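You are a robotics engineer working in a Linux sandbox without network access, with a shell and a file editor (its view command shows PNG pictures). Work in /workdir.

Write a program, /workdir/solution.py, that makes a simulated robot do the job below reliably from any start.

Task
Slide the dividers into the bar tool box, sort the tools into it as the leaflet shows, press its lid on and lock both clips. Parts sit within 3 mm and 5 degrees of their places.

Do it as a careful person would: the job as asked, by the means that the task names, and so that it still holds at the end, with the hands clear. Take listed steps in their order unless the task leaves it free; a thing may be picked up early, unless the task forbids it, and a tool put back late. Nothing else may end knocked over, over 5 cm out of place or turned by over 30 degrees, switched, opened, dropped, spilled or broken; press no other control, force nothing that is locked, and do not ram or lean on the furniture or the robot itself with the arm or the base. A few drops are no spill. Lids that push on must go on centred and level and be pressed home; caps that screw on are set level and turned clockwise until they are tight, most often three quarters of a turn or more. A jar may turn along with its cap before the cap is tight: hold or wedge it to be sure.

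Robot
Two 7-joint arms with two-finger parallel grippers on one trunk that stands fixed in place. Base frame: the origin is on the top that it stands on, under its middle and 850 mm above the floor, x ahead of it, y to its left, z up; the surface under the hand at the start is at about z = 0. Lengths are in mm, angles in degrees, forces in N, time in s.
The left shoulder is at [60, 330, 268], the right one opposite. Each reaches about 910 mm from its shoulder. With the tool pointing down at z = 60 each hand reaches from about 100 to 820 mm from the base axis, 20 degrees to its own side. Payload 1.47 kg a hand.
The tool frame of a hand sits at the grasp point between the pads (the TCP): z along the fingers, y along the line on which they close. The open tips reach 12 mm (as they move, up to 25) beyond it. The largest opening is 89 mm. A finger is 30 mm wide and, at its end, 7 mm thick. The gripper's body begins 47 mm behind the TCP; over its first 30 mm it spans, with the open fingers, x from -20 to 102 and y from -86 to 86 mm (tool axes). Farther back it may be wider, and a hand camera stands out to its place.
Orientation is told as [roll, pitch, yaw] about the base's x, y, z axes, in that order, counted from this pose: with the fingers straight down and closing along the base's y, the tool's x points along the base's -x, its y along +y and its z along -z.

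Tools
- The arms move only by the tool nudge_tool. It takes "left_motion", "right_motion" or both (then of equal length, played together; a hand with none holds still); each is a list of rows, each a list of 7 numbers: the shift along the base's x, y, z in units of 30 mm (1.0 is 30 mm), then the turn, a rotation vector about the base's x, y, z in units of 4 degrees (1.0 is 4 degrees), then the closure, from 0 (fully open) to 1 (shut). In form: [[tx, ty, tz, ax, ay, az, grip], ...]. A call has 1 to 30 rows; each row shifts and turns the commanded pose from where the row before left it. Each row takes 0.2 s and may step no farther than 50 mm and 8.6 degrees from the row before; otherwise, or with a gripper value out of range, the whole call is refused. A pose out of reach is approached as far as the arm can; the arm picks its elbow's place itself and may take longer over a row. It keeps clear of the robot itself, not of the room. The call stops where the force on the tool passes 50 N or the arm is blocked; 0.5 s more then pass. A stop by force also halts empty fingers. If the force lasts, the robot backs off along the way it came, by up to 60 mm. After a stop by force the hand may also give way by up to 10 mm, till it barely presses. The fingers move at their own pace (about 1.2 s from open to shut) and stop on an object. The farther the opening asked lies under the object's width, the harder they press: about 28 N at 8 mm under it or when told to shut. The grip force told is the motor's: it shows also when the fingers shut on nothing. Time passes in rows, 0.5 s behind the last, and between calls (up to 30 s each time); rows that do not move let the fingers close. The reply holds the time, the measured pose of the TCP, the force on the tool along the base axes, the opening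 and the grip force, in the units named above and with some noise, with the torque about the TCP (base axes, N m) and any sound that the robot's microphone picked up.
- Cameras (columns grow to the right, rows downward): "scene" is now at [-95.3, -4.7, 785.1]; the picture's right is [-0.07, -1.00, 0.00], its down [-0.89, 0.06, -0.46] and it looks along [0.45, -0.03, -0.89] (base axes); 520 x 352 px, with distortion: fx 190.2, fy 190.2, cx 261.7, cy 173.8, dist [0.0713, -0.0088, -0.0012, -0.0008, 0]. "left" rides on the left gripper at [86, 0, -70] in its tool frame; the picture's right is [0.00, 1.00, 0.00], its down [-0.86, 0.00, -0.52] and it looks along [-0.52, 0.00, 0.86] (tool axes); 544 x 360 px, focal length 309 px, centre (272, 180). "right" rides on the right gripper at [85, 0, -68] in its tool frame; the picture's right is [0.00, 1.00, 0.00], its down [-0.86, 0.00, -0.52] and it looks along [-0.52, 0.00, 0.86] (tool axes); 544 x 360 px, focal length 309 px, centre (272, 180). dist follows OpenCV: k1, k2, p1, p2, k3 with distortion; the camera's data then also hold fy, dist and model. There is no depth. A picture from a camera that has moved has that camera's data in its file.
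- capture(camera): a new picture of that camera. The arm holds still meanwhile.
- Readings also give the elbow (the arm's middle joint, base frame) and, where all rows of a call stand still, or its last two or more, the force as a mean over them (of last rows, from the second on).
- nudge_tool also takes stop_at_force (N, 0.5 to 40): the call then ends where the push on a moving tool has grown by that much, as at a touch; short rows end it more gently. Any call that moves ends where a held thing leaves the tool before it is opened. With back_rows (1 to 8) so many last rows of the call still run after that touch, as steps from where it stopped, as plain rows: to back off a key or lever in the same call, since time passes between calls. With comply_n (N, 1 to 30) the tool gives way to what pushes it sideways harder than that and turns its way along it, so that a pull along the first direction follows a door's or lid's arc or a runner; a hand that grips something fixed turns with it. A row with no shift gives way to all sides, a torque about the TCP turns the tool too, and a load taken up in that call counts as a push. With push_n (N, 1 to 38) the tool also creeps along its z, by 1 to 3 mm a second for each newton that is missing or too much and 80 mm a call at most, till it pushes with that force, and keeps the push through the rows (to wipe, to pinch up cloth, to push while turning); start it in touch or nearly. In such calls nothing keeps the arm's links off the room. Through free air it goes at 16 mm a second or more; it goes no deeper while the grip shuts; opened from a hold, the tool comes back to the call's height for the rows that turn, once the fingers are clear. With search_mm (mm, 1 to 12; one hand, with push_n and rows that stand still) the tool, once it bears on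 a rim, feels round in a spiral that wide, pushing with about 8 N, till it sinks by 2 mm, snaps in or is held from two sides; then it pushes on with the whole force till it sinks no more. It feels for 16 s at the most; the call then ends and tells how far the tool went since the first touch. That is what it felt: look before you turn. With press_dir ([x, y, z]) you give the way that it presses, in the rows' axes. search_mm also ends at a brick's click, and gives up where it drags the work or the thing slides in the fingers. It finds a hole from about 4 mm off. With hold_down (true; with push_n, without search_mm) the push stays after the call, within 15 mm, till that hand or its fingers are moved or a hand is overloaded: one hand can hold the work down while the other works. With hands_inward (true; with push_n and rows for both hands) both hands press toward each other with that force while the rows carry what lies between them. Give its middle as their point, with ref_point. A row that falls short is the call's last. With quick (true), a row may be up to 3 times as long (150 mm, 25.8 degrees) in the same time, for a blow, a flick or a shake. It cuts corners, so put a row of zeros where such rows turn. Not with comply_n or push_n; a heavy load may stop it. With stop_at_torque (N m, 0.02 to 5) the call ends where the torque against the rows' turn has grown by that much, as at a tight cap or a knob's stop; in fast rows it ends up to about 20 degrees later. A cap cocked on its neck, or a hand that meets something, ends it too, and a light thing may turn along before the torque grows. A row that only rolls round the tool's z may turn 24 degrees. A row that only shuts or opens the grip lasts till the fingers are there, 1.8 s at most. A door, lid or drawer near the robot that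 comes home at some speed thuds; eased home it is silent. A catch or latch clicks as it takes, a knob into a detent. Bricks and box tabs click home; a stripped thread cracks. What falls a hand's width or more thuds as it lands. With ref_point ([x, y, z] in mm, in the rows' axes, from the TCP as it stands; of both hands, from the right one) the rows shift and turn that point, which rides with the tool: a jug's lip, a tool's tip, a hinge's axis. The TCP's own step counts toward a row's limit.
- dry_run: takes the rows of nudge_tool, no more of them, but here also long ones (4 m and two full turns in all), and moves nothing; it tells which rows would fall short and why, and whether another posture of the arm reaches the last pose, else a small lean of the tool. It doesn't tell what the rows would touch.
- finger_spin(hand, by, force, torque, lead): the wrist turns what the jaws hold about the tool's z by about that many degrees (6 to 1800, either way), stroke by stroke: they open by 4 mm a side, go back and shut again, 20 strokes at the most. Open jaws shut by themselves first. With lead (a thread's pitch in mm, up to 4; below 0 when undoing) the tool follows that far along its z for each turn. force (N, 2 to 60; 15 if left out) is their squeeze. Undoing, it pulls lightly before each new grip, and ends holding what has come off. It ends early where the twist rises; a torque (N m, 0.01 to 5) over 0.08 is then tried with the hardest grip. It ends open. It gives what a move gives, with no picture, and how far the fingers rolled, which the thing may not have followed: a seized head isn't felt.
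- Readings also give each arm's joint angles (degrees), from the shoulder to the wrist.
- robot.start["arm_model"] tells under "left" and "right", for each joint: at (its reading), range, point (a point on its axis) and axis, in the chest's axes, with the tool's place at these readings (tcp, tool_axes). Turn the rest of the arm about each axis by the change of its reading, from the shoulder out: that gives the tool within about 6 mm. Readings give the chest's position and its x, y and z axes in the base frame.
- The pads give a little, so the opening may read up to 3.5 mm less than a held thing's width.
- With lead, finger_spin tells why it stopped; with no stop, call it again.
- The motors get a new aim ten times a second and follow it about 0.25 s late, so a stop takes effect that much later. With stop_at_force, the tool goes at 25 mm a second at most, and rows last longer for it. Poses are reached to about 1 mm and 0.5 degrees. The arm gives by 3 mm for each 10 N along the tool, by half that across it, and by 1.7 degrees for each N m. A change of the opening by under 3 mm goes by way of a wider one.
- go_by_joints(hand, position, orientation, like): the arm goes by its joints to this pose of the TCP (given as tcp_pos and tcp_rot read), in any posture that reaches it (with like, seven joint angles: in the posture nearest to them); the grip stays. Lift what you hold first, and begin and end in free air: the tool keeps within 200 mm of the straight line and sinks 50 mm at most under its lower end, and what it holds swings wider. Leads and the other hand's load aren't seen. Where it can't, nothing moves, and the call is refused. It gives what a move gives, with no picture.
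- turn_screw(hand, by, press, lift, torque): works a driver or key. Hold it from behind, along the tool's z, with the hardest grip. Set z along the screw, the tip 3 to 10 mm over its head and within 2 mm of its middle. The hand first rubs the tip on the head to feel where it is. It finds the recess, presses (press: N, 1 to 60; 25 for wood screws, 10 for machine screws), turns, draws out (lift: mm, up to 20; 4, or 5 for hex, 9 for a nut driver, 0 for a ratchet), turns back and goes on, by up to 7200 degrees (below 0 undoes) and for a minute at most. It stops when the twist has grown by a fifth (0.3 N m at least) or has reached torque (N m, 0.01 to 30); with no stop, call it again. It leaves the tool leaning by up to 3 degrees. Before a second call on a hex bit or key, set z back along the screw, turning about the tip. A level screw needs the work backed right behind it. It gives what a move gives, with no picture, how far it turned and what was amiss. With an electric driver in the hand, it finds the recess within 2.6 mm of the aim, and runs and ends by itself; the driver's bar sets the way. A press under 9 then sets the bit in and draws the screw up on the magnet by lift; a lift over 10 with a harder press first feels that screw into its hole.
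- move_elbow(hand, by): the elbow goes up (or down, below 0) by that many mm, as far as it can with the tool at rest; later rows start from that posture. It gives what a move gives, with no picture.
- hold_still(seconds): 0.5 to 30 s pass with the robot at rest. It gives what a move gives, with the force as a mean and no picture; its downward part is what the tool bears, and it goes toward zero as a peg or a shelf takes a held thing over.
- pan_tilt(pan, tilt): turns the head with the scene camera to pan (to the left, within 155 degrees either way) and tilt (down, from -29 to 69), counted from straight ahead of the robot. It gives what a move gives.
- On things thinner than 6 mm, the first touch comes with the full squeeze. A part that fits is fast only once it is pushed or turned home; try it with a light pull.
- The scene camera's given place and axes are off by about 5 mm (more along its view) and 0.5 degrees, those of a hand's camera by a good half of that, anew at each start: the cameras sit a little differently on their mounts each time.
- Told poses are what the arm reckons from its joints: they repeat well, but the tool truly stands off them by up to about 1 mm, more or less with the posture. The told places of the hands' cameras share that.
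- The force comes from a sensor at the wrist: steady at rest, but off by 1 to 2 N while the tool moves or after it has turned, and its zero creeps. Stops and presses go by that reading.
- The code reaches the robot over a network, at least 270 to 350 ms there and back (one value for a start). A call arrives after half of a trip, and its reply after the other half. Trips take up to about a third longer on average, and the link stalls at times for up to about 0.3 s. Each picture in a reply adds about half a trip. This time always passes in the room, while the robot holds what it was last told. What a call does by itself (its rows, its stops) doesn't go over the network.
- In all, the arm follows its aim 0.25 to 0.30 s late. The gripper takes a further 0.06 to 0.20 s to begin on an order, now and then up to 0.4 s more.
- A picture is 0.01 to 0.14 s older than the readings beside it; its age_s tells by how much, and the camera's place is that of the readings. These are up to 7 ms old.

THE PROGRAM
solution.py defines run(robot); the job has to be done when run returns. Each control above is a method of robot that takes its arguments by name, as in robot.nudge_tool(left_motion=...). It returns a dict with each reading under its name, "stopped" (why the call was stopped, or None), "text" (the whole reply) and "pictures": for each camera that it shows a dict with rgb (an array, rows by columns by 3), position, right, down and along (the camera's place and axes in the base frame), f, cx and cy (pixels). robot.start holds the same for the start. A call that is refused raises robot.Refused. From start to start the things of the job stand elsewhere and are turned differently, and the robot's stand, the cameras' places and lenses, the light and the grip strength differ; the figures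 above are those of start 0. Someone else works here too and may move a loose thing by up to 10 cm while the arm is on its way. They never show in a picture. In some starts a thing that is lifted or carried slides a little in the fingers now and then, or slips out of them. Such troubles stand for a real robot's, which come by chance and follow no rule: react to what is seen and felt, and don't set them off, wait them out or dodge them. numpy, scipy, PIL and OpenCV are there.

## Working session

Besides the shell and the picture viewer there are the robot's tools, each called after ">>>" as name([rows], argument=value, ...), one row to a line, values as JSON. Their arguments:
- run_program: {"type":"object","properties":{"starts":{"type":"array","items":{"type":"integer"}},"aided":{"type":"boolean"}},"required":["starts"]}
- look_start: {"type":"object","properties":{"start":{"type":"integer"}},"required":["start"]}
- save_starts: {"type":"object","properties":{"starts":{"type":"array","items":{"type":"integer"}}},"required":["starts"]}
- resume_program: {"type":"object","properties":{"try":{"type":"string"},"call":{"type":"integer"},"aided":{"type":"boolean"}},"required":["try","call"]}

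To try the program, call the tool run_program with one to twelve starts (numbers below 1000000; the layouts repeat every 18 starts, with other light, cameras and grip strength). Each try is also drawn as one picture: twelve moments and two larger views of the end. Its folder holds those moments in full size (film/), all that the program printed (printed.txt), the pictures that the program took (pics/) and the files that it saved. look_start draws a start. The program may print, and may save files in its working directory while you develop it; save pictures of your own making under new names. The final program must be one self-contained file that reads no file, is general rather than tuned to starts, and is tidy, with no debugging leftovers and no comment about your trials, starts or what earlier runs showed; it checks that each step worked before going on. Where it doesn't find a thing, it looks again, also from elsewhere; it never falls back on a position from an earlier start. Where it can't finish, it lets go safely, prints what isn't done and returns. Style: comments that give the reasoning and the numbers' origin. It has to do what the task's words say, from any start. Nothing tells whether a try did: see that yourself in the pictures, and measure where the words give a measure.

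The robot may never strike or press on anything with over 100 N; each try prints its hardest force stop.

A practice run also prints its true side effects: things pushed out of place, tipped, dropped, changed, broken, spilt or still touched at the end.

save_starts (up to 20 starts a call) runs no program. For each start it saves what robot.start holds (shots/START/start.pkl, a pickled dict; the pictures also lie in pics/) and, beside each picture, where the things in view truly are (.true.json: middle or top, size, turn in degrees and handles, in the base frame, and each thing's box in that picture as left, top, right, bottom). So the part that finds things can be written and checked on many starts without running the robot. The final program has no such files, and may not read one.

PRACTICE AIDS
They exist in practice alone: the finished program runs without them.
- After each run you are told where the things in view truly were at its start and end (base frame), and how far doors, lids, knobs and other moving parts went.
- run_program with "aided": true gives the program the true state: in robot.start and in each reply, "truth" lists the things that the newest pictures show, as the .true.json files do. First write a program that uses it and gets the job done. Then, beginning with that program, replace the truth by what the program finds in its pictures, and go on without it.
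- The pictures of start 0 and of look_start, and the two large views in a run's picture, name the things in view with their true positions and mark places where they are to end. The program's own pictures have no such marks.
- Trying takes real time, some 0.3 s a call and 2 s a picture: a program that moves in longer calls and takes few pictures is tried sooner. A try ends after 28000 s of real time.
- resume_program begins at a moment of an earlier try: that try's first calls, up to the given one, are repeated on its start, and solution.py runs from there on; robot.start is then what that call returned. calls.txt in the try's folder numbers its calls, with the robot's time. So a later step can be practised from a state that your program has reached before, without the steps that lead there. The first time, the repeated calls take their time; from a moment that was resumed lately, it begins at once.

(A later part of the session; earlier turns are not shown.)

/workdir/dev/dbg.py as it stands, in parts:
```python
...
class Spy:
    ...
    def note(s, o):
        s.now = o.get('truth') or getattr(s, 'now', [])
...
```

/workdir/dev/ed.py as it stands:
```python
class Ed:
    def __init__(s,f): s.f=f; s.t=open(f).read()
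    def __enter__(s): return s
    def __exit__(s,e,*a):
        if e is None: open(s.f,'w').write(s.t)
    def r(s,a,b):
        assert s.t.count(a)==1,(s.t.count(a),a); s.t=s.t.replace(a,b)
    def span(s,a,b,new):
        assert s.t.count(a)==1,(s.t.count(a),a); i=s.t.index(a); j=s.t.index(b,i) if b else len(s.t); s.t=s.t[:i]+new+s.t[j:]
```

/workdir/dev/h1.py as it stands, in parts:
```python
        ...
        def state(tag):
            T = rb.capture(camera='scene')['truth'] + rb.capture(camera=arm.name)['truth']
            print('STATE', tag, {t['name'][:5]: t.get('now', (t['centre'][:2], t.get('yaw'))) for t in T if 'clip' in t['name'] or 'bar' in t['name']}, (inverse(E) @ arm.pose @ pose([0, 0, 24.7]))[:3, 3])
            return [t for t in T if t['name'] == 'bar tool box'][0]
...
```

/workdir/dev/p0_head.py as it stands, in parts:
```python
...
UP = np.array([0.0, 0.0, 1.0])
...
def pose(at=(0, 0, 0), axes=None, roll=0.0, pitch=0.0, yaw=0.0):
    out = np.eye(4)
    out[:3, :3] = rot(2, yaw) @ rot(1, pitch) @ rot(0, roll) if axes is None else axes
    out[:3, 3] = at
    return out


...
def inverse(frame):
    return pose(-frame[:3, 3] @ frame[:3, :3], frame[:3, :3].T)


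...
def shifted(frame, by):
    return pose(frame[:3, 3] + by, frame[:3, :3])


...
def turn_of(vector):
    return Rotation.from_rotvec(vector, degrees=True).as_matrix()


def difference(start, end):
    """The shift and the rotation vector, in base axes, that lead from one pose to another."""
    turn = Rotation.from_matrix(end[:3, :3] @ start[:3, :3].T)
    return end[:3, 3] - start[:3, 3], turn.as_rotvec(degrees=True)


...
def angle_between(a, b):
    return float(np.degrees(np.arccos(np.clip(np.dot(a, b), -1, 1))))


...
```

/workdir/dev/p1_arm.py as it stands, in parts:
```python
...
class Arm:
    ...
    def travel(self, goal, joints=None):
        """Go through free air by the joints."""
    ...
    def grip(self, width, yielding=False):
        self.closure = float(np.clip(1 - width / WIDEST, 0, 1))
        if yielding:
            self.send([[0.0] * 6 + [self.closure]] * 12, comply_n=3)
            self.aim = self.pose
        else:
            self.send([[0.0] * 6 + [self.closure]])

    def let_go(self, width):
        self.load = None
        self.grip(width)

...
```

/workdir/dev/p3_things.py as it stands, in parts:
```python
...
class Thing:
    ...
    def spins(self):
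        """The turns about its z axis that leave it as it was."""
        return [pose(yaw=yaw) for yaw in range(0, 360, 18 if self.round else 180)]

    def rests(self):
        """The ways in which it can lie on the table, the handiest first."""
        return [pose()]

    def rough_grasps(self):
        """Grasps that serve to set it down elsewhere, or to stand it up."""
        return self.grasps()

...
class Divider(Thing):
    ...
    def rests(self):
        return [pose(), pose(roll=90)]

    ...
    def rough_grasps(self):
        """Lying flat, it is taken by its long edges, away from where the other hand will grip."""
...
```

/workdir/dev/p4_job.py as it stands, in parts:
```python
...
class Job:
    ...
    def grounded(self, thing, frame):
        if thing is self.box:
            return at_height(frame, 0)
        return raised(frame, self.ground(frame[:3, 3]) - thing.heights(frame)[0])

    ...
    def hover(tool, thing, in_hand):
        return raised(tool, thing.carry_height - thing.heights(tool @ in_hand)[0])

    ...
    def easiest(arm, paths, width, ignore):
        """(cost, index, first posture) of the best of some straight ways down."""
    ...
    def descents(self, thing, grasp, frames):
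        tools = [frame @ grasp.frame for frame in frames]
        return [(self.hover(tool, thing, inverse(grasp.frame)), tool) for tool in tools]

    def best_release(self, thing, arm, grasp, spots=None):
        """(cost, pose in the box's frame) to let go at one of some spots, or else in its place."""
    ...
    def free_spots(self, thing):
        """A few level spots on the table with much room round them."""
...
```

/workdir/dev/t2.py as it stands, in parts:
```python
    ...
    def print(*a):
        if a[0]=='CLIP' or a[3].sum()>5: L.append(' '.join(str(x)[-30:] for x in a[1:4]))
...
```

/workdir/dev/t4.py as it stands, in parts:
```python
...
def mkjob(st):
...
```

```bash
cd /workdir/dev; sed -n 441,900p p4_job.py
```

```text
            if (gaps[index] > 20 and len(levels) == 1
                    and all(length(points[index] - spot) > 150 for spot in spots)):
                spots.append(points[index])
            if len(spots) == 3:
                break
        return spots

    def choose(self, thing, failed):
        """A route into the box or, failing that, to a spot where the thing can be gripped anew."""
        routes = [self.best_route(thing, thing.grasps(), failed)]
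        for rank, rest in enumerate(thing.rests()):
            if routes[-1].cost < 15 + 6 * rank:
                break
            # A divider would fall over again, so it is passed to the other hand instead.
            spots = [] if isinstance(thing, Divider) else [
                inverse(self.box.pose) @ self.grounded(thing, pose(spot, yaw=yaw) @ rest)
                for spot in self.free_spots(thing) for yaw in range(0, 360, 45)]
            if spots or isinstance(thing, Divider):
                detour = self.best_route(thing, thing.rough_grasps(), failed, spots)
                routes.append(detour._replace(cost=detour.cost + 6 * rank))
        route = min(routes, key=lambda option: option.cost)
        if route.arm is None:
            raise NoWay(f'no hand can get at the {thing.name}')
        return route

    # Packing

    @staticmethod
    def close_on(thing, arm, grasp, yielding=False):
        """Grip a thing; returns its pose in the tool's frame."""
        arm.grip(thing.squeeze_to, yielding)
        if abs(arm.width - grasp.width) > 2.5:
            missed = Trouble(f'the fingers closed to {arm.width} mm instead of {grasp.width}')
            arm.grip(grasp.opening)
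            raise missed
        # The pads centre and align the thing; along them it stays where it was.
        in_hand = inverse(grasp.frame)
        in_hand[[0, 2], 3] = (inverse(arm.pose) @ thing.pose)[[0, 2], 3]
        arm.load = place_balls(in_hand, thing.balls())
        return in_hand

    def pick(self, thing, route):
        """Grip and lift a thing; returns its pose in the tool's frame."""
        arm, grasp = route.arm, route.grasp
        tool = thing.pose @ route.spin @ grasp.frame
        arm.grip(grasp.opening)
        arm.travel(self.hover(tool, thing, inverse(grasp.frame)), route.joints)
        arm.steer(shifted(tool, 42 * unit(UP - tool[2, 1] * tool[:3, 1])))     # along the pads
        there = thing.fallen or self.near_place(thing) or self.still_there(thing, arm)
        thing.seen_by = None
        if not there or arm.feel(tool, 4) > (6 if thing.fallen else 3):
            raise Trouble('it was not where it had been seen')
        in_hand = self.close_on(thing, arm, grasp)
        self.forget(thing)
        thing.fallen = False
        arm.move(raised(arm.aim, 14), step=7)
        arm.move(self.hover(arm.aim, thing, in_hand))
        return in_hand

    def hand_over(self, thing, giver, in_hand):
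        """Pass a thing to the other hand; the two lean toward each other at a right angle."""
        taker, options = giver.other, []
        for x, yaw, flip in itertools.product((400, 330), (0, 30, -30), thing.spins()):
            meeting = pose([x, 0, 270], yaw=yaw, roll=45 * giver.side) @ flip
            offer = meeting @ inverse(in_hand)
            cost, offering = giver.plan([offer, backed(offer, 70)])
            if offer[2, 2] > 0 or not np.isfinite(cost):
                continue
            for grasp, spin in itertools.product(thing.grasps(), thing.spins()):
                tool = meeting @ spin @ grasp.frame
                gap = ball_gap(place_balls(tool, hand_balls(30)), place_balls(offer, hand_balls(62)))
                if gap > 4 and taker.hand_gap(np.array([tool, offer]), 62).min() > 25:
                    reach, joints = taker.plan([backed(tool, 90)], offering)
                    put, where = self.best_release(thing, taker, grasp)
                    total = cost + grasp.cost + reach + put + max(20 - gap, 0) / 3
                    options.append((Route(total, taker, grasp._replace(opening=30), spin, joints,
                                          where, True), offer, offering))
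        route, offer, offering = min(options, key=lambda option: option[0].cost, default=[None] * 3)
        if not options or not np.isfinite(route.cost):
            raise NoWay('the hands find no place to meet')
        giver.travel(offer, offering)
        thing.pose = giver.pose @ in_hand
        tool = thing.pose @ route.spin @ route.grasp.frame
        leaving = taker
        try:
            taker.grip(route.grasp.opening)
            taker.travel(backed(tool, 90), route.joints)
            if taker.feel(tool, 3) > 3:
                raise Trouble('the hands did not meet')
            in_hand = self.close_on(thing, taker, route.grasp, yielding=True)
            giver.let_go(62)
            leaving = giver
        finally:
            self.forget(thing)
            leaving.move(backed(leaving.aim, 70), step=15)
            leaving.park()
        return route, in_hand

    def carry(self, thing, hold, where):
        tool = hold.tool(where)
        above = self.hover(tool, thing, hold.in_hand)
        hold.arm.travel(above, hold.arm.plan([above, tool])[1])

    def deliver(self, thing, route, in_hand):
        """Carry a thing to the box and bring it down; where it catches, try a little beside."""
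        arm = route.arm
        for aside in thing.asides():
            where = shifted(route.where, aside)
            hold = Hold(arm, in_hand, self.box.pose)
            self.carry(thing, hold, where)
            if self.box_has_moved(arm):
                self.see_box(arm)
                hold.frame = self.box.pose
                self.carry(thing, hold, where)
            self.box.seen_by = None     # the least touch shifts it
            if thing.put(hold, where):
                return
            arm.move(self.hover(arm.aim, thing, in_hand), step=15)
        raise Trouble('it does not go down into its place')

    def prepare(self, thing, failed):
        """Choose a route, and have its arm look at the box and at the thing."""
        for _ in range(4):
            try:
                route = self.choose(thing, failed)
                arm = route.arm
            except NoWay:       # a closer look may show the room that seems to be lacking
                arm = self.arms[int(thing.pose[1, 3] < 0)]
                if thing.seen_by is not None:
                    thing.seen_by = None
                    raise
            if thing.seen_by is self.box.seen_by is arm:
                return route
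            if self.near_place(thing):
                self.inspect(thing, arm)
                continue
            if self.box.seen_by is not arm:
                self.see_box(arm)
            self.locate(thing, arm)
        return self.choose(thing, failed)

    def transfer(self, thing, failed):
        """Move a thing into the box, or a stage nearer to that."""
        route = first = self.prepare(thing, failed)
        origin = thing.pose @ route.spin
        try:
            route.arm.other.park()
            in_hand = self.pick(thing, route)
            try:
                if route.where is None:
                    route, in_hand = self.hand_over(thing, route.arm, in_hand)
                    origin = self.grounded(thing, pose(origin[:3, 3], yaw=heading(origin[:, 0])))
                if not route.into_box:
                    return self.put_down(thing, route, in_hand, self.box.pose @ route.where)
                self.deliver(thing, route, in_hand)
            except Trouble:
                if route.arm.load is not None:
                    self.put_down(thing, route, in_hand, origin)
                raise
            route.arm.let_go(route.arm.width + thing.slack)
            self.note(thing, self.box.pose @ thing.place)
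        except Lost:
            thing.fallen = True
            self.lost_near = shifted(origin, difference(origin, route.arm.pose)[0] / 2)
            if length((route.arm.pose - self.box.pose)[:2, 3]) < 150:   # perhaps into its place
                self.note(thing, self.box.pose @ thing.place)
            raise
        except Trouble:
            failed.append(first)
            raise
        finally:
            self.working = route.arm
            self.withdraw(route.arm)

    def put_down(self, thing, route, in_hand, where):
        """Set a thing down in a pose or, if there is no way to that, under the hand."""
        arm, hold = route.arm, Hold(route.arm, in_hand, np.eye(4))
        self.withdraw(arm)
        try:
            self.carry(thing, hold, where)
        except NoWay:
            where = self.grounded(thing, arm.pose @ in_hand)
        thing.fallen = not hold.set_down(where) or where[2, 2] < 0.99
        arm.let_go(route.grasp.opening)
        self.note(thing, where)

    @staticmethod
    def withdraw(arm):
        if arm.aim[2, 3] < 165:
            arm.move(raised(arm.aim, 10), at_height(arm.aim, 175))

    def reach_in(self, tools, width, height):
        """Bring the hand that last saw the box above the best of some poses in the box."""
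        arm, tools = self.working, [self.box.pose @ tool for tool in tools]
        paths = [(at_height(tool, 160), tool) for tool in tools]
        cost, index, joints = self.easiest(arm, paths, width, self.everything())
        if not np.isfinite(cost):
            raise NoWay(f'the {arm.name} hand does not reach into the box')
        arm.grip(width)
        arm.travel(paths[index][0], joints)
        arm.steer(raised(tools[index], height))
        return arm, tools[index]

    def nudge(self, thing, shift):
        arm = self.working
        try:
            return thing.nudge(self, shift)
        except Trouble:
            self.working = arm.other
            raise
        finally:
            self.withdraw(arm)

    def pack(self, thing):
        thing.packed, failed, nudges, reason = False, [], 0, 'it does not stay in its place'
        for attempt in range(12):
            try:
                if thing.pose is None:
                    self.hunt(thing, self.lost_near)
                if self.near_place(thing):
                    self.inspect(thing, self.working)
                    shift, angle = thing.misplacement(self.box.pose)
                    off = max(length(shift) / thing.near_enough, angle / STRAIGHT_ENOUGH)
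                    if off < (1 if attempt < 3 else 1.3):
                        break
                    nudges += 1
                    if nudges % 5 and self.nudge(thing, shift):
                        continue
                    if not thing.retrievable:
                        print(f'{thing.name}: seen {length(shift):.1f} mm off, and left so')
                        break
                self.transfer(thing, failed)
            except Trouble as trouble:
                if isinstance(trouble, Missing) and isinstance(reason, Missing):
                    raise
                reason = trouble
                print(f'{thing.name}: {trouble}')
        else:
            raise Trouble(f'{thing.name}: {reason}')
        thing.packed = True

    # The clips

    def clip_ways(self, end):
        """(cost, arm, side, path) for one hand to stroke a clip shut, the easiest first."""
        ways = []
        for arm, side, (lean, yaw) in itertools.product(self.arms, (1, -1), CLIP_STANCES):
            beside = np.array([(156, 62, 128), *CLIP_LIFT, (176, 60, 60)]) - lean / np.array([np.inf, 2.4, 7])
            tips = pose(roll=-side * lean) @ pinch([0, 0, 0], 0, yaw)
            path = np.array([end @ pose([x, side * y, z]) @ tips for x, y, z in [*beside, *CLIP_PUSH]])
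            gap = arm.hand_gap(path, 0, self.everything()).min()
            cost = arm.plan(path[[0, 1, -1]])[0] if gap > 4 else np.inf
            if np.isfinite(cost):
                ways.append((cost + (max(lean / 2, -2 * lean) + max(30 - gap, 0)) / 10, arm, side, path))
        return sorted(ways, key=lambda way: way[0])

    def clip_teams(self, end):
        """Ways to stroke a clip, each with a pose in which the other hand steadies the box."""
        teams = []
        for own_cost, arm, side, path in self.clip_ways(end):
            if sum(team.cost < own_cost + 3 for team in teams) >= 3:
                break
            stroking, options = arm.plan(path[-1:])[1], []
            for (x, y), yaw, pitch in itertools.product(
                    [(-85, 0), *itertools.product((-15, -55), (40, -40))], range(0, 360, 90), (0, 25, -25)):
                press = end @ pinch([x, y, LID_TOP + abs(pitch) / 4], 0, yaw, pitch)
                if arm.other.hand_gap(press, 0, self.everything()) > 10:
                    cost, joints = arm.other.plan([raised(press, 60), press], stroking)
                    if np.isfinite(cost):
                        options.append((cost + (abs(pitch) - x + abs(y - 31 * side) / 2) / 25, press, joints))
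            for cost, press, joints in sorted(options, key=lambda option: option[0])[:3]:
                beside, first = arm.plan(path[[0, 1, -1]], joints)
                if np.isfinite(beside):
                    teams.append(Team(own_cost + cost + beside, arm, side, path, first,
                                      press, joints))
                    break
        return sorted(teams, key=lambda team: team.cost)

    def make_room(self):
        """If a clip is too near the robot's own body, slide the box out by its rim.

        It stays well within the 50 mm and 30 degrees by which things may end out of place.
        """
        def cost(frame):
            near = min(frame, frame @ HALF_TURN, key=lambda end: end[0, 0])
            return min((team.cost for team in self.clip_teams(near)), default=np.inf)

        def room(frame):
            balls = place_balls(frame, Box.footprint)
            return self.room.gaps(balls, self.contents(), self.room.ground[1:]).min()

        origin = self.box.pose
        if cost(origin) < 9:
            return
        frames = [shifted(origin, rot(2, toward) @ (32, 0, 0)) @ pose(yaw=yaw)
                  for yaw in (0, 20, -20) for toward in (0, 45, -45)]
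        frames = [frame for frame in frames if room(frame) > min(8, room(origin) - 1)]
        goal = min([origin] + frames, key=cost)
        if goal is origin:
            return
        grasps = [pinch([x, y, RIM - 14], 4, yaw) for yaw in (0, 180)
                  for x, y in ((0, 92), (70, 92), (-70, 92), (81, -92))]
        options = []
        for arm, grasp in itertools.product(self.arms, grasps):
            path = np.array([raised(origin @ grasp, 65), origin @ grasp, goal @ grasp])
            if arm.hand_gap(path, 24, self.contents()).min() > 10:
                options.append((*arm.plan(path), arm, grasp))
        effort, joints, arm, grasp = min(options, key=lambda option: option[0], default=[np.inf] * 4)
        if not np.isfinite(effort):
            return
        self.see_box(arm)
        tool = self.box.pose @ grasp
        arm.grip(24)
        arm.travel(raised(tool, 65), joints)
        try:
            if arm.feel(tool, 3) < 3:
                arm.grip(0)
                arm.feel(goal @ grasp, 6, step=3)
        finally:
            arm.grip(24)
            self.withdraw(arm)
        self.note(self.box, goal)
        self.see_box(arm)

    @staticmethod
    def stroke_clip(team, end, hanging):
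        """The box slides at 1 N and a clip takes 5, so the other hand bears down on the lid."""
        arm, helper = team.arm, team.arm.other
        above, lift, corner, push = team.path[0], team.path[1:6], team.path[6], team.path[7:]
        inward, sideways = -end[:3, 0], -team.side * end[:3, 1]
        arm.park()
        arm.grip(0)
        helper.grip(0)
        helper.travel(raised(team.press, 60), team.press_joints)
        helper.steer(raised(team.press, 8), step=15)
        helper.press(16, helper.downward(), hold_down=True)
        try:
            arm.travel(above, team.joints)
            if hanging and arm.feel(lift[0], 4) < 3:
                arm.press(4, sideways, wait=4)
                arm.press(4, sideways, *lift)
                arm.move(shifted(arm.aim, -8 * sideways), step=4)
            else:
                arm.move(above, shifted(above, -20 * inward))
            if arm.move(corner, push[0], stop_at_force=8):
                arm.press(5, inward, wait=3)
                # The finger rises with the clip till that leans by 30 degrees.  Any longer and
                # it would lift the box's end and set the whisk rolling.
                for _ in range(5):
                    if apply(inverse(end) @ arm.pose, UP * tip_reach(0))[0] > 162:
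                        arm.press(5, inward, arm.pose, shifted(arm.pose, 4 * UP + 2.5 * inward))
                free = shifted(arm.pose, -4 * inward)
                arm.move(free, at_height(free, push[1][2, 3]), step=3)
                for force in (7, 7, 10, 14):
                    if 'click' not in arm.heard:
                        arm.press(force, inward, wait=1.6)
            arm.move(shifted(arm.aim, -8 * inward), step=4)
            arm.move(raised(arm.aim, 25), above, step=15)
            arm.park()
        finally:
            helper.move(shifted(helper.aim, -16 * helper.downward()), step=2)
            helper.move(raised(helper.aim, 60))

    def lock(self, name):
        """A clip clicks as it locks.  One that has only been raised stays up and is pushed anew."""
        hanging, choice = True, 0
        for _ in range(6):
            end = self.box.pose @ pose(yaw=self.open_clips[name])
            teams = self.clip_teams(end)
            if not teams:
                break
            team = teams[int(choice) % len(teams)]
            team.arm.heard = ''
            try:
                self.stroke_clip(team, end, hanging)
                choice += 0.5       # a way that can be gone gets a second chance
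            except Trouble as trouble:
                print(f'{name}: {trouble}')
                choice += 1
            views = [self.see_box(team.arm.other)]
            end = self.box.pose @ pose(yaw=self.open_clips[name])
            # A hanging clip agrees with its outline by 0.95, a locked one by 0.55 at the most.
            hanging = agreement(Box.clips[:1], end, views) > 0.72
            if 'click' in team.arm.heard and not hanging:
                del self.open_clips[name]
                return

    def do(self):
        self.take_stock()
        *contents, lid = self.things
        for thing in contents:
            if isinstance(thing, Whisk):    # it would roll if the box were moved later
                self.make_room()
            self.pack(thing)
        # What has play in its compartment may have been shifted by the work beside it.
        for thing in contents:
            if thing.name in ('charger', 'sticker roll', 'cup 3', 'whisk'):
                self.pack(thing)
        self.pack(lid)
        # From now on the lid is all that can be seen of the box.
        self.box.pieces = [piece._replace(corners=apply(lid.place, piece.corners))
                           for piece in lid.pieces]
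        self.see_box(self.working)
        for name in list(self.open_clips):
            self.lock(name)

    def leave(self):
        """Set down whatever is still held, and take the hands away."""
        for arm in self.arms:
            try:
                if arm.load is not None:
                    arm.feel(at_height(arm.pose, 25), 3)
                    arm.let_go(arm.width + 10)
                self.withdraw(arm)
                arm.park()
            except (Trouble, self.robot.Refused) as trouble:
                print(f'The {arm.name} arm stays where it is: {trouble}')


def run(robot):
    job = Job(robot)
    try:
        job.do()
    except (Trouble, robot.Refused) as trouble:
        print(f'Stopped: {trouble}')
    job.leave()
    undone = [thing.name for thing in job.things if not thing.packed] + list(job.open_clips)
    print(f'Not done: {", ".join(undone)}.' if undone else 'The box is packed, shut and locked.')
```

```bash
cd /workdir/dev; cat dbg.py fake.py h4.py mk.sh sum.py lg
```

```text
# ---- development wrapper
import sys, time, pickle, traceback
class Spy:
    def __init__(s, robot):
        s._r = robot; s.start = robot.start; s.Refused = robot.Refused; s.truth = {}; s.n = 0; s.watch = None; s.tag = ''; s.last = robot.start; s.shots = open('shots.pks', 'wb')
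        s.log = open('log.txt', 'w'); s.note(robot.start)
    def note(s, o):
        s.now = o.get('truth') or getattr(s, 'now', [])
    def __getattr__(s, name):
        f = getattr(s._r, name)
        def call(**k):
            try: o = f(**k)
            except s.Refused as e:
                print('   REFUSED', name, e, k if name == 'go_by_joints' else '', file=s.log, flush=True); raise
            s.n += 1; s.note(o)
            if s.n > MAXCALLS: raise RuntimeError('too many calls')
            if 'time_s' in o: s.last = o
            if name == 'capture':
                c = k['camera']; p = dict(o['pictures'][c]); im = p.pop('rgb'); p.update(png=cv2.imencode('.png', im)[1], tag=s.tag, hand=c, truth=o.get('truth'), call=s.n)
                if c != 'scene': p.update(pose=tool_pose(s.last[c + '_tcp_pos'], *s.last[c + '_tcp_rot'][::-1]), w=s.last[c + '_width'], mount=s.job.arms[c == 'right'].mount.copy(), box=s.job.box.pose, load=s.job.arms[c == 'right'].load)
                pickle.dump(p, s.shots); s.shots.flush()
            h = k.get('hand') or ('left' if 'left_motion' in k else 'right' if 'right_motion' in k else getattr(s, 'h', 'left')); s.h = h
            extra = [l for l in o['text'].split('\n') if not l.startswith(('time_s', 'left_', 'right_', 'chest', 'head', 'taken', 'left joints allow', 'right joints allow', 'stops so far'))]
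            opt = {a: b for a, b in k.items() if a not in ('hand', 'left_motion', 'right_motion', 'position', 'orientation', 'like')}
            t = f'   #{s.n} {name[:5]} {h[0]} {opt or ""}'
            if h + '_motion' in k: t += ' d=' + str((np.sum(k[h + '_motion'], 0)[:3] * 30).round(1).tolist())
            if 'time_s' in o: t += f" t={o['time_s']} {o[h+'_tcp_pos']} {o[h+'_tcp_rot']} F{o[h+'_ft_force']} T{o[h+'_wrist_torque']} w={o[h+'_width']}/{o[h+'_finger_force']}"
            if name == 'go_by_joints': t += ' q' + str(np.round(o[h + '_joint angles']).astype(int).tolist())
            if s.watch and s.watch[1].load is not None:
                th, arm, hold = s.watch; P = arm.pose
                if 'time_s' in o: r = o[arm.name + '_tcp_rot']; P = tool_pose(o[arm.name + '_tcp_pos'], *r[::-1])
                C = [(apply(inverse(P), x['centre']) - hold[:3, 3], x) for x in s.now if x['name'] == TRUE[th.name[:4]]]
                if C: d, x = min(C, key=lambda c: length(c[0])); t += f" INHAND{d.round().astype(int).tolist()} tilt {x['tilt']}/{angle_between((P @ hold)[:3, 2], UP):.0f}"
            extra = [l.replace('the force on the tool changed by as much as was asked', 'FORCE').split('; the commanded')[0] for l in extra]
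            print(t.replace(', ', ','), *extra, file=s.log, flush=True)
            return o
        return call
TRUE = {'long': 'long divider', 'left': 'cross divider', 'righ': 'cross divider', 'shor': 'short divider', 'char': 'spare charger', 'stic': 'sticker roll', 'cup ': 'small measuring cup', 'whis': 'cased whisk', 'whit': 'straw bundle', 'blac': 'straw bundle', 'lid': 'tool box lid', 'box': 'bar tool box'}
RESUME = None; HOOK = None; MAXCALLS = 900; MAXHUNTS = 5
def _near(th, p):
    C = [x for x in SPY.now if x['name'] == TRUE[th.name[:4]]]
    return min(C, key=lambda x: length(p - x['centre'])) if C else None
def _true_off(job, th):
    b = _near(job.box, np.zeros(3))
    if not b: return None
    B = pose([*b['centre'][:2], 0], yaw=heading(job.box.pose[:, 0])); x = _near(th, (B @ th.place)[:3, 3])
    return x and ((apply(inverse(B), x['centre']) - th.place[:3, 3]).round().astype(int).tolist(), x.get('tilt'), round(wrap(x['yaw'] - b['yaw'], 90)) if th.name[:3] not in ('cup', 'sti') else 0)
def _wrap(cls, name, before=None, after=None):
    f = getattr(cls, name)
    def g(*a, **k):
        old = SPY.tag; SPY.tag = name + ' ' + ' '.join(x.name for x in a if isinstance(x, Thing))
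        if before: before(*a)
        try: r = f(*a, **k)
        finally: SPY.tag = old
        if after: after(r, *a)
        return r
    setattr(cls, name, g)
_agreement = agreement; SCORES = []
def agreement(*a): SCORES.append(_agreement(*a)); return SCORES[-1]
def _scores(): o = np.sort(SCORES)[::-1][:4]; SCORES.clear(); return ' '.join('%.2f' % x for x in o)
def _spot(r, job, th, *a):
    x = r and _near(th, th.pose[:3, 3])
    print('SPOT', th.name, r, _scores(), *((th.pose[:3, 3].round(), 'err', th.pose[:3, 3] - x['centre'], round(wrap(heading(th.pose[:, 0]) - x['yaw'], 180), 1)) if x else ()))
def _insp(r, job, th, *a): print('INSPECT', th.name, _scores(), *((th.misplacement(job.box.pose)[0], round(th.misplacement(job.box.pose)[1], 1)) if th.pose is not None else ('LOST',)), 'true', _true_off(job, th))
def _save(job, th):
    print('STEP', getattr(th, 'name', th), 'call', SPY.n, 'cpu', round(time.process_time()))
    keep = [(o, o.robot) for o in (job, *job.arms)]
    for o, _ in keep: o.robot = None
    st = dict(things=[t.__dict__ for t in job.things + [job.box]], room=job.room.__dict__, arms=[(a.camera, a.mount, a.closure, a.aim) for a in job.arms], trays=job.trays)
    st['things'] = [{k: v for k, v in d.items() if k in ('pose', 'packed', 'home', 'proud', 'fallen')} for d in st['things']]
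    for o, r in keep: o.robot = r
    pickle.dump(st, open(f'state{SPY.n}.pkl', 'wb'))
def _hunt(job, th, *a):
    print('HUNT', th.name); SPY.hunts = SPY.__dict__.get('hunts', 0) + 1
    if SPY.hunts > MAXHUNTS: raise RuntimeError('too many hunts')
def _init(r, job, *a): SPY.job = job
def _picked(r, job, th, route): SPY.watch = (th, route.arm, r)
_wrap(Job, '__init__', None, _init); _wrap(Job, 'spot', lambda *a: SCORES.clear(), _spot); _wrap(Job, 'inspect', None, _insp); _wrap(Job, 'pack', _save); _wrap(Job, 'lock', _save)
_wrap(Job, 'still_there', lambda *a: SCORES.clear(), lambda r, job, th, arm: print('STILL', th.name, r, _scores()))
_wrap(Job, 'choose', None, lambda r, job, th, *a: print('CHOOSE', th.name, r.arm.name, round(r.cost, 1), 'grasp', round(r.grasp.cost, 1), r.grasp.width, '' if r.into_box else 'RELAY'))
_wrap(Job, 'make_room', lambda j: setattr(SPY, 'b0', j.box.pose), lambda r, j: j.box.pose is SPY.b0 or print('NOTE room', *difference(SPY.b0, j.box.pose))); _wrap(Job, 'pick', None, _picked); _wrap(Job, 'locate'); _wrap(Job, 'survey'); _wrap(Job, 'calibrate'); _wrap(Job, 'hunt', _hunt)
_wrap(Job, 'stroke_clip', lambda t, E, h: print('CLIP', h, t.arm.name, round(t.cost, 1), t.side, np.round(np.degrees(np.arcsin(-t.path[0][:3, 2] @ E[:3, :2])))), lambda r, t, *a: 'click' in t.arm.heard or print('NOTE no click')); Job.stroke_clip = staticmethod(Job.stroke_clip)
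def _exam(r, job, th, arm):
    x = r[1] is not None and _near(th, r[1][:3, 3])
    print('NOTE exam %.2f' % r[0], *((r[1][:3, 3].round().astype(int), 'err', (r[1][:3, 3] - x['centre']).round().astype(int), '%.0f/%d' % (angle_between(r[1][:3, 2], UP), x['tilt'])) if x else ()))
_wrap(Job, 'examine', None, _exam); _wrap(Job, 'hand_over', None, lambda r, *a: print('NOTE handed', r[0].arm.name, round(r[0].cost, 1), r[1][:3, 3]))
_wrap(Job, 'box_has_moved', None, lambda r, *a: r and print('NOTE box moved', _scores()))
_wrap(Arm, 'feel', None, lambda r, *a: r and print('   left', round(r, 1)))
_Ti = Trouble.__init__
def _trouble(s, *a): _Ti(s, *a); print('RAISE', type(s).__name__, *a)
Trouble.__init__ = _trouble
_run = run
def run(robot):
    np.set_printoptions(precision=1, suppress=True, linewidth=200)
    spy = Spy(robot); out = sys.stdout; sys.stdout = spy.log; t0 = time.time()
    globals()['SPY'] = spy
    if RESUME:
        st = pickle.load(open(RESUME, 'rb')); s0 = pickle.load(open('/workdir/shots/0/start.pkl', 'rb'))
        spy.start = dict(s0, **{k: v for k, v in robot.hold_still(seconds=.5).items() if k != 'pictures'}); spy.last = spy.start
        def stock(job):
            for t, d in zip(job.things + [job.box], st['things']): t.__dict__.update(d)
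            job.room.__dict__.update(st['room']); job.trays = st['trays']
            for a, d in zip(job.arms, st['arms']): a.camera, a.mount, a.closure, a.aim = d
        Job.take_stock = stock; pk = Job.pack; Job.pack = lambda job, th: th.packed or pk(job, th)
    if HOOK: HOOK()
    try:
        _run(spy)
        if 'truth' in robot.start:
            job = spy.job; spy.tag = 'final'; job.box.close_view(job.arms[1]); last = spy.now; job.arms[1].park(); spy.now = last
            O = {t.name: _true_off(job, t) for t in job.things}; bad = {n: o for n, o in O.items() if not o or length(o[0]) > 2.9 or abs(o[2]) > 4 or abs(wrap(o[1], 90)) > 4 and 'straw' not in n}
            print('FINAL', O); print('VERDICT', bad, [x.get('now') for x in spy.now if 'clip' in x['name']])
    except Exception:
        traceback.print_exc(file=spy.log); print('CRASH', traceback.format_exc()[-300:], file=out)
    finally:
        print('real', round(time.time() - t0), 'cpu', round(time.process_time())); spy.log.flush(); sys.stdout = out
# kinematic fake robot with perfect vision: python3 fake.py [jitter seed] starts...
from t4 import *
import t4, traceback
class Fake:
    class Refused(Exception): pass
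    def __init__(s, start):
        s.start = start; s.q = {h: np.array(start[h + '_joint angles']) for h in ('left', 'right')}; s.w = dict(left=89., right=89.); s.held = dict(left=0, right=0); s.f = dict(left=0, right=0); s.n = 0; s.ref = 0; s.minroom = 99
    def reply(s, text=''):
        s.n += 1; o = dict(text=text, stopped=None)
        for h, a in s.A.items():
            T = a.links(s.q[h])[1]
            o.update({h + '_tcp_pos': T[:3, 3], h + '_tcp_rot': Rotation.from_matrix(T[:3, :3] @ FINGERS_DOWN).as_euler('xyz', degrees=True), h + '_joint angles': s.q[h], h + '_width': s.w[h], h + '_ft_force': [0, 0, 0], h + '_finger_force': s.f[h]})
        return o
    def bad(s, a, Q):
        balls, tools = a.links(Q); hand = place_balls(tools, hand_balls(s.w[a.name])); o = a.other.body()
        return (Room.gaps_to(hand, s.job.room.groups['mast']).min() < 22 or Room.gaps_to(hand, a.other.column()).min() < 60 or ball_gap(np.concatenate([balls, hand], 1), o).min() < 15 or ball_gap(hand, balls[:, :3]).min() < 40)
    def go_by_joints(s, hand, position, orientation, like):
        if s.bad(s.A[hand], np.linspace(s.q[hand], like, 25)): s.ref += 1; raise s.Refused()
        s.q[hand] = np.array(like); return s.reply()
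    def nudge_tool(s, left_motion=None, right_motion=None, **k):
        h = 'left' if left_motion else 'right'; a = s.A[h]; T = a.links(s.q[h])[1]; rows = left_motion or right_motion
        assert len(rows) <= 30, len(rows)
        for i, r in enumerate(rows):
            T = pose(T[:3, 3] + np.array(r[:3]) * 30, turn_of(np.array(r[3:6]) * 4) @ T[:3, :3])
            if i % 4 == 0 or i == len(rows) - 1:
                o = a.postures(T)
                if len(o) and length(o - s.q[h]).min() > 50:
                    q = s.q[h].copy(); err = lambda q: np.concatenate(difference(a.links(q)[1], T)) * (1, 1, 1, 4, 4, 4)
                    for _ in range(15):
                        e0 = err(q); J = np.array([e0 - err(q + d * .1) for d in np.eye(7)]).T * 10
                        q += J.T @ np.linalg.solve(J @ J.T + np.eye(6), e0)
                    if length(err(q)) < 2 and a.margin(q) > 0: o = q[None]
                if not len(o) or length(o - s.q[h]).min() > 80:
                    if VERB: print('  short', h, s.q[h].round(), o[length(o - s.q[h]).argmin()].round() if len(o) else None, T[:3, 3].round(), np.sum(rows, 0)[:3] * 30, [f.name for f in traceback.extract_stack()[-6:-2]])
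                    return s.reply('out of reach')
                s.q[h] = o[length(o - s.q[h]).argmin()]
        w = (1 - r[6]) * 89
        if w > s.held[h] and s.f[h]: s.held[h] = 0
        s.f[h] = 20 * (w < s.held[h]); s.w[h] = max(w, s.held[h])
        return s.reply('heard: snap click')
def trial(st, seed=None):
    job = mkjob(st); rb = job.robot = Fake(job.robot.start); rb.job = job; rb.A = {a.name: a for a in job.arms}; L = []
    for a in job.arms: a.robot = rb
    if seed is not None:
        rng = np.random.default_rng(seed * 100 + st)
        for th in job.things[4:]:
            P = th.pose
            for _ in range(20):
                d = rng.uniform(40, 100) * np.exp(1j * rng.uniform(0, 7)); th.pose = shifted(P, [d.real, d.imag, 0])
                if job.room.gaps(place_balls(th.pose, th.balls()), [th.name], job.arms[0].columns()).min() > 8 and th.pose[0, 3] > 0: break
                th.pose = P
            job.note(th, th.pose)
    if os.environ.get('FALL'):
        rng = np.random.default_rng(int(os.environ['FALL']) * 100 + st); PK = Job.pack
        def pack(th):
            for _ in range(50):
                f = rng.uniform(0, .8); R = th.rests(); p = th.pose[:3, 3] * (1 - f) + f * job.box.pose[:3, 3] + rng.normal(0, 40, 3)
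                F = job.grounded(th, pose(p, yaw=rng.uniform(0, 360)) @ R[rng.integers(min(1, len(R) - 1), len(R))])
                if job.room.gaps(place_balls(F, th.balls()), [th.name], job.arms[0].columns()).min() > 2: job.note(th, F); th.fallen = True; break
            return PK(job, th)
        job.pack = pack
    Job.examine = lambda job, th, arm: (1, th.pose)
    def close_on(th, arm, grasp, yielding=False):
        rb.held[arm.name] = grasp.width; return CLOSE(th, arm, grasp, yielding)
    Job.close_on = staticmethod(close_on)
    Arm.view = lambda a: None
    Job.spot = lambda *a, **k: True; Job.still_there = lambda *a: True; Job.box_has_moved = lambda *a: False; t4.agreement = lambda *a: 0; t4.polish = lambda p, f, *a: (1, f)
    t4.detect = lambda p, f, *a, **k: [(1, f)]
    def pick(job, th, route):
        if not route.into_box: L.append('relay ' + th.name if seed else th.name[:2] + '%.0f' % angle_between(th.pose[:3, 2], UP))
        return PICK(job, th, route)
    def hunt(job, th, *a): raise Trouble('hunt')
    Job.pick = pick; Job.hunt = hunt; t4.print = lambda *a: L.append(' '.join(map(str, a)))
    t0 = time.time()
    for a in job.arms: a.park()
    L.append(f'views {len(job.survey())}')
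    for th in job.things + list(job.open_clips):
        if not isinstance(th, str) and th.name == 'whisk':
            b = job.box.pose; job.make_room(); b is job.box.pose or L.append(f'room {difference(b, job.box.pose)[0][:2]} {difference(b, job.box.pose)[1][2]:.0f}')
        try: job.lock(th) if isinstance(th, str) else job.pack(th)
        except Trouble as e:
            L.append('!!!' + str(e) + ('' if isinstance(th, str) or th.pose is None else str(apply(inverse(job.box.pose), th.pose[:3, 3]).round()) + '%.0f' % angle_between(th.pose[:3, 2], UP)))
            if not isinstance(th, str): job.note(th, job.box.pose @ th.place); th.packed = True
            for a in job.arms: a.load = None
    if job.open_clips: L.append('!!!' + str(job.open_clips))
    print(st, f'{time.time() - t0:.0f}s calls', rb.n, 'ref', rb.ref, ' | '.join(f'{k} x{n}' if n > 1 else k for k, n in collections.Counter(L).items()), flush=True)
PICK = Job.pick; CLOSE = Job.close_on; import os; VERB = os.environ.get('V')
if __name__ == '__main__':
    a = sys.argv[1:]; seed = None
    if a and a[0] == 'jitter': seed = int(a[1]); a = a[2:]
    for st in map(int, a) if a else range(18): trial(st, seed)

def HOOK():
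    def do(job):
        job.take_stock(); rng = np.random.default_rng(int(job.box.pose[0, 3] * 100))
        T = job.things; order = [T[i] for i in (rng.integers(0, 3), 3, 4, 5, 6, 7, 8, 9, 10 + rng.integers(0, 2))]
        for th in order:
            print('STEP', th.name, 'call', SPY.n)
            try:
                route = job.choose(th, []); arm = route.arm; job.locate(th, arm); route = job.choose(th, [])
                if route.arm is not arm: arm = route.arm; job.locate(th, arm)
                arm.other.park(); o = th.pose; in_hand = job.pick(th, route)
                tool = job.hover(job.box.pose @ route.where @ inverse(in_hand), th, in_hand); d, r = difference(arm.aim, tool); f = rng.uniform(.15, .65)
                mid = pose(arm.aim[:3, 3] + f * d, turn_of(f * r) @ arm.aim[:3, :3]); arm.travel(mid)
                p0 = (mid @ in_hand)[:3, 3]; arm.load = None; arm.closure = max(1 - (arm.width + 8) / WIDEST, 0)
                arm.move(shifted(arm.aim, unit(d) * 100), step=34); job.robot.hold_still(seconds=2)
                SPY.tag = 'after ' + th.name; arm.look(p0 * (1, 1, 0), 430)
                C = [x for x in SPY.now if x['name'] == TRUE[th.name[:4]] and not any(t.pose is not None and length(t.pose[:3, 3] - x['centre']) < 14 for t in T)]
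                print('DROP', th.name, p0.round(), [{k: v for k, v in x.items() if k in ('centre', 'yaw', 'tilt')} for x in C])
                if C:
                    x = min(C, key=lambda x: length(p0 - x['centre'])); th.pose = pose(x['centre']); job.room.groups[th.name] = [block(*x['centre'][:2], 2 * x['centre'][2], radius=35)]
                    SPY.tag = 'close ' + th.name; arm.look(np.array(x['centre']) + UP * 15, 170 + .6 * th.half[0])
            except Trouble as e:
                print('FAIL', e); job.withdraw(arm)
        job.survey(); print('END', SPY.now[:1])
        raise RuntimeError('done')
    Job.do = do
#!/bin/bash
# mk.sh [extra files...]
cd /workdir/dev; cat p0_head.py p2_eye.py p1_arm.py p3_things.py p4_job.py "$@" > ../solution.py; python3 -c "exec(open('../solution.py').read())"
#!/usr/bin/env python3
# sum.py RUN [starts]: one line per step; clean steps are abbreviated
import sys, glob, re
run = int(sys.argv[1]); sel = sys.argv[2:]
for d in sorted(glob.glob(f'/workdir/runs/{run:03d}_start*'), key=lambda d: int(d.split('start')[1])):
    st = d.split('start')[1]
    if sel and st not in sel: continue
    L = open(d + '/log.txt').read().split('\n'); out = []; cur = ['stock']
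    for l in L:
        l = l.replace(' divider', '').replace('-0. ', '0 ').replace('  ', ' ')
        if l.startswith('STEP'): out.append(cur); cur = [re.sub(r' cpu.*', '', l[5:]).replace(' call ', '#')]
        elif l.startswith('INSPECT'): cur.append('I' + re.sub(r'^INSPECT [a-z ]+(\d )?(\S+) [0-9. ]*', r'\2', l).replace(', ', ',').replace('true ', 't'))
        elif l.startswith('RAISE'): cur.append('!' + l[6:60])
        elif l.startswith(('HUNT', 'CLIP', 'VERDICT', 'real', 'Runtime', 'NOTE')) or 'Error' in l: cur.append(l[:260])
        elif l.startswith('  left') and float(l.split()[1]) > 5.5: cur.append('L' + l.split()[1])
        elif 'RELAY' in l: cur.append('RELAY')
        elif 'REFUSED' in l: cur.append('REF')
    out.append(cur); print('==', st, end=' ')
    for c in out:
        D = []
        for x in c:
            if D and D[-1][0] == x: D[-1][1] += 1
            else: D.append([x, 1])
        t = '|'.join(x + (f' x{n}' if n > 1 else '') for x, n in D)
        if len(c) == 1 + (c[0] != 'stock') + (c[0][:4] == 'stic') and all(x[0] == 'I' for x in c[1:]): print('{' + c[0].replace(' ', '')[:3] + c[0][c[0].find('#'):] + (re.search(r't\(?(\[.*?\]|None)', c[-1]).group(1) if len(c) > 1 else '') + '}', end='')
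        else: print('\n  ', t[:900])
#!/bin/bash
# lg RUN START FROM TO [width]
awk -v a=$3 -v b=$4 '/^   #/{n=substr($1,2)+0} n>=a && n<=b' /workdir/runs/$(printf %03d $1)_start$2/log.txt | grep -v ' captu ' | sed -E "s/ t=[0-9.]+//; s/'stop_at_force': /f/; s/stopped in row [0-9]+ \([a-z]+ hand\)://; s/nudge //; s/,'press_dir': \[[^]]*\]//; s/ T\[[^]]*\]//; s/^ +//; s/ +/ /g; s/\.0\b//g" | cut -c1-${5:-170}
```

```bash
cd /workdir/dev; cat t4.py; bash mk.sh; (timeout 550 python3 fake.py 0 1 2 3 4 5 6 7 8 > /tmp/fa.txt 2>&1 &) ; timeout 550 python3 fake.py 9 10 11 12 13 14 15 16 17 > /tmp/fb.txt 2>&1; sleep 5; cat /tmp/fa.txt /tmp/fb.txt | uniq | cut -c1-300 | head -40
```

```text
# offline feasibility with truth
import sys,pickle,time
for f in ('p0_head','p2_eye','p1_arm','p3_things','p4_job'): exec(compile(open(f+'.py').read(),f+'.py','exec'))
np.set_printoptions(precision=1,suppress=True,linewidth=200)
A=pickle.load(open('truth18.pkl','rb'))
def mkjob(st):
    class Rb: start=pickle.load(open(f'../shots/{st}/start.pkl','rb'))
    job=Job(Rb); T=sorted(A[st],key=lambda t:t['centre'][1]); used=[]
    key={'long':'long','left':'cross','righ':'cross','shor':'short','char':'spare','stic':'stick','cup ':'small','whis':'cased','whit':'straw','blac':'straw','lid':'tool box lid','box':'bar tool'}
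    for th in job.things+[job.box]:
        t=[t for t in T if t['name'].startswith(key[th.name[:4]]) and not any(t is u for u in used)][0]; used.append(t)
        F=pose(t['centre'],yaw=t['yaw']); job.note(th,at_height(F,0) if th is job.box else F)
    x,y=job.things[0].pose[:2,3]; lf=[t['centre'] for t in T if 'leaflet' in t['name']]; lx,ly=lf[0][:2] if lf else (x+290,y-400)
    job.note_leaflet(pose([lx-27,ly,133])); P=pose([x+271+8,y+117+8,0])
    job.room.groups['pitchers']=[block(*apply(P,top),radius=r) for top,r in (((-8,-8,309),112),((-109,30,280),40),((140,-138,285),108),((15,-160,260),35))]
    job.room.groups['unseen']=[block(300,y,260,500,200) for y in (900,-900)]
    return job
if __name__=='__main__':
  for st in map(int,sys.argv[1:]) if sys.argv[1:] else range(18):
    job=mkjob(st); t0=time.time(); L=[]
    for th in job.things:
        try:
            r=job.choose(th,[])
            if r.cost>6 or not r.into_box: L.append(f'{"" if r.into_box else "RELAY "}{th.name} {r.arm.name[0]} {r.cost:.1f}')
        except Trouble as e: L.append('!!!'+th.name+str(th.pose[:2,3]))
        job.note(th,job.box.pose@th.place); th.packed=True
    t1=time.time()
    for e in (0,180):
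        E=job.box.pose@pose(yaw=e); W=job.clip_teams(E); L.append('clip '+' '.join(f'{t.arm.name[0]}{t.cost:.1f}{"+-"[t.side<0]}'+str(np.degrees(np.arcsin(-t.path[0][:3,2]@E[:3,:2])).round().astype(int)) for t in W[:2]))
    print(st,round(t1-t0,1),round(time.time()-t1,1),job.box.pose[:2,3],round(heading(job.box.pose[:,0])),' | '.join(L))
0 16s calls 292 ref 0 views 10
1 12s calls 294 ref 0 views 10
2 22s calls 334 ref 0 views 10
3 20s calls 304 ref 0 views 10
4 17s calls 296 ref 0 views 10
5 16s calls 305 ref 0 views 10
6 12s calls 302 ref 0 views 10
7 18s calls 313 ref 0 views 10
8 15s calls 297 ref 0 views 10 | right clip: the right arm finds no clear way to [151.  80. 153.]
9 20s calls 327 ref 0 views 10 | st0 x2
10 22s calls 303 ref 0 views 10
11 17s calls 312 ref 0 views 10 | st0
12 19s calls 323 ref 0 views 10 | ch0
13 15s calls 301 ref 0 views 10
14 29s calls 333 ref 0 views 10 | room [32.  0.] 20 | whisk: the left arm finds no clear way to [ 11. 200. 210.] x2 | wh0
15 15s calls 295 ref 0 views 10
16 19s calls 317 ref 0 views 10 | room [32.  0.] -20
17 13s calls 308 ref 0 views 10
```

```bash
cd /workdir/dev; python3 - <<'E'
from ed import Ed
with Ed('p3_things.py') as e:
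    e.r("(80, 16), (115, 12), (150, 9))", "(80, 16), (115, 5), (135, 6))")
    e.r("    near_enough = 2.6\n", "    near_enough = 2.1\n")
E
(FALL=1 timeout 570 python3 fake.py 0 3 > /tmp/fa.txt 2>&1 &) ; FALL=1 timeout 570 python3 fake.py 8 9 > /tmp/fb.txt 2>&1; sleep 5; cat /tmp/fa.txt /tmp/fb.txt | uniq | cut -c1-600 | head -40
```

```text
0 46s calls 410 ref 0 views 10 | lo90 | le90 | ri90 | sh90 | ch90 | st90 | cu180 x2 | cu74 x2
3 35s calls 425 ref 0 views 10 | le90 | ri90 | sh90 | ch90 | st90 | cu74 | cu180 | bl0
8 55s calls 529 ref 0 views 10 | lo90 | le90 | ri90 | sh90 | ch90 x12 | !!!charger: it does not stay in its place[  22. -201.   20.]90 | st90 | cu180 | cu90 | right clip: the right arm finds no clear way to [151.  80. 153.]
9 63s calls 385 ref 0 views 10 | le90 | ri90 | sh90 | ch90 | sticker roll: no hand can get at the sticker roll x12 | !!!sticker roll: no hand can get at the sticker roll[-198.  303.   29.]90 | cu90 x2 | cu180 | cu74
```

```bash
cd /workdir/dev; cat > /tmp/q.py <<'E'
import sys; sys.path.insert(0,'/workdir/dev')
from t4 import *
job=mkjob(8)
for th in job.things[:4]: job.note(th,job.box.pose@th.place); th.packed=True
th=job.things[4]
for R in th.rests()[1:]:
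  for yaw in (0,70,200):
    F=job.grounded(th,job.box.pose@pose([22,-201,20],yaw=yaw)@R); job.note(th,F); th.fallen=True
    print(F[:3,3],F[2,:3],job.free_spots(th))
    spots=[inverse(job.box.pose)@job.grounded(th,pose(s,yaw=y)) for s in job.free_spots(th) for y in range(0,360,45)]
    for g in th.rough_grasps():
        for arm in job.arms:
            pick=job.easiest(arm,job.descents(th,g,th.pose@th.spins()),g.opening,[th.name])[0]
            if np.isfinite(pick): print('  ',arm.name,g.width,round(angle_between(g.frame[:3,2],-UP)),round(pick,1),round(job.best_release(th,arm,g,spots)[0],1))
E
python3 /tmp/q.py | cut -c1-200 | head -50
```

```text
[340.2 119.9  12. ] [0. 1. 0.] [array([380, 280,   5]), array([340, 120,   5]), array([380, 440,   5])]
   left 40 45 4.2 0.5
   left 40 90 0.7 inf
   right 40 90 0.6 inf
   left 40 90 3.3 inf
   right 40 90 5.3 inf
[340.2 119.9  12. ] [0. 1. 0.] [array([380, 280,   5]), array([340, 120,   5]), array([380, 440,   5])]
   right 40 45 3.4 0.4
   left 40 90 2.4 inf
   right 40 90 1.1 inf
   left 40 90 1.0 inf
   right 40 90 1.2 inf
[340.2 119.9  12. ] [0. 1. 0.] [array([380, 280,   5]), array([340, 120,   5]), array([380, 440,   5])]
   left 40 90 2.7 inf
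   right 40 90 4.3 inf
   left 40 90 1.0 inf
   right 40 90 0.8 inf
[340.2 119.9  20. ] [-1.  0.  0.] [array([380, 280,   5]), array([340, 120,   5]), array([380, 440,   5])]
   right 24 45 7.8 0.4
   left 24 90 3.8 inf
   right 24 90 0.8 inf
   left 24 90 0.7 inf
   right 24 90 0.8 inf
[340.2 119.9  20. ] [-1.  0.  0.] [array([380, 280,   5]), array([340, 120,   5]), array([380, 440,   5])]
   left 24 90 2.3 inf
   right 24 90 2.7 inf
   left 24 90 0.1 inf
   right 24 90 0.0 inf
[340.2 119.9  20. ] [-1.  0.  0.] [array([380, 280,   5]), array([340, 120,   5]), array([380, 440,   5])]
   left 24 45 2.7 0.9
   right 24 45 2.9 0.2
   left 24 45 3.5 0.5
   right 24 45 2.8 0.4
   left 24 90 0.5 inf
   right 24 90 0.6 inf
   left 24 90 1.2 inf
   right 24 90 0.7 inf
```

```bash
cd /workdir/dev; python3 - <<'E'
from ed import Ed
with Ed('p4_job.py') as e:
    e.r("""            # A divider would fall over again, so it is passed to the other hand instead.
            spots = [] if isinstance(thing, Divider) else [
                inverse(self.box.pose) @ self.grounded(thing, pose(spot, yaw=yaw) @ rest)
                for spot in self.free_spots(thing) for yaw in range(0, 360, 45)]
""", """            # If it cannot be stood up at once, it is first laid with its top toward the robot.
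            frames = [pose(yaw=yaw) @ rest for yaw in range(0, 360, 45)]
            frames = [frame for frame in frames if frame[0, 2] + abs(frame[1, 2]) < 0.1]
            # A divider would fall over again, so it is passed to the other hand instead.
            spots = [] if isinstance(thing, Divider) else [
                inverse(self.box.pose) @ self.grounded(thing, shifted(frame, spot))
                for spot in self.free_spots(thing) for frame in frames]
""")
E
cat > h5.py <<'E'

MAXCALLS = 1500; MAXHUNTS = 14
def HOOK():
    # a whole job in which some things fall out of the hand on the way to the box, once each
    carry = Job.carry; state = {}
    def dropping(job, th, hold, where):
        if not state:
            rng = state['rng'] = np.random.default_rng(int(job.box.pose[0, 3] * 100)); T = job.things
            state['todo'] = [T[rng.integers(0, 4)]] + [T[i] for i in rng.choice([4, 5, 6, 8, 9, 10 + rng.integers(0, 2), 12], 3, replace=False)]
        if any(th is t for t in state['todo']):
            state['todo'] = [t for t in state['todo'] if t is not th]; arm = hold.arm
            tool = job.hover(hold.tool(where), th, hold.in_hand); d, r = difference(arm.aim, tool); f = state['rng'].uniform(.1, .7)
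            try: arm.travel(pose(arm.aim[:3, 3] + f * d, turn_of(f * r) @ arm.aim[:3, :3]))
            except NoWay: pass
            print('NOTE DROP', (arm.pose @ hold.in_hand)[:3, 3].round())
            load = arm.load; arm.let_go(arm.width + 10); arm.load = load; arm.grip(th.squeeze_to)
        return carry(job, th, hold, where)
    Job.carry = dropping
E
(FALL=1 timeout 570 python3 fake.py 8 > /tmp/fa.txt 2>&1; FALL=2 timeout 300 python3 fake.py 1 2 4 >> /tmp/fa.txt 2>&1  &) ; FALL=2 timeout 570 python3 fake.py 10 11 12 > /tmp/fb.txt 2>&1; sleep 25; cat /tmp/fa.txt /tmp/fb.txt | uniq | cut -c1-500 | head -40; bash mk.sh dbg.py h5.py
```

```text
8 51s calls 529 ref 0 views 10 | lo90 | le90 | ri90 | sh90 | ch90 x12 | !!!charger: it does not stay in its place[  22. -201.   20.]90 | st90 | cu180 | cu90 | right clip: the right arm finds no clear way to [151.  80. 153.]
1 67s calls 505 ref 0 views 10 | lo90 | le90 | ri90 | sh90 | ch90 x12 | !!!charger: it does not stay in its place[  2. 220.  12.]90 | sticker roll: no hand can get at the sticker roll x12 | !!!sticker roll: no hand can get at the sticker roll[-169.  100.   29.]90 | cup 1: the left arm finds no clear way to [316.  72. 153.] | cu74 x2
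10 53s calls 412 ref 0 views 10 | lo90 | left cross divider: no hand can get at the left cross divider x12 | !!!left cross divider: no hand can get at the left cross divider[ -2. -41.  11.]90 | ri90 | sh90 | ch90 | st90 | cu74 x3 | cu180 | wh0
11 111s calls 568 ref 1 views 10 | lo90 | le90 | ri90 | sh90 | ch90 x2 | st90 x12 | !!!sticker roll: it does not stay in its place[ 69. 191.  29.]90 | cu180 x6 | cup 1: the left arm finds no clear way to [235. 162. 146.] x5 | cu90 x2 | cu74
12 34s calls 416 ref 0 views 10 | le90 | ri90 | sh90 | ch90 | st90 | cu74 | cu180 x2
```

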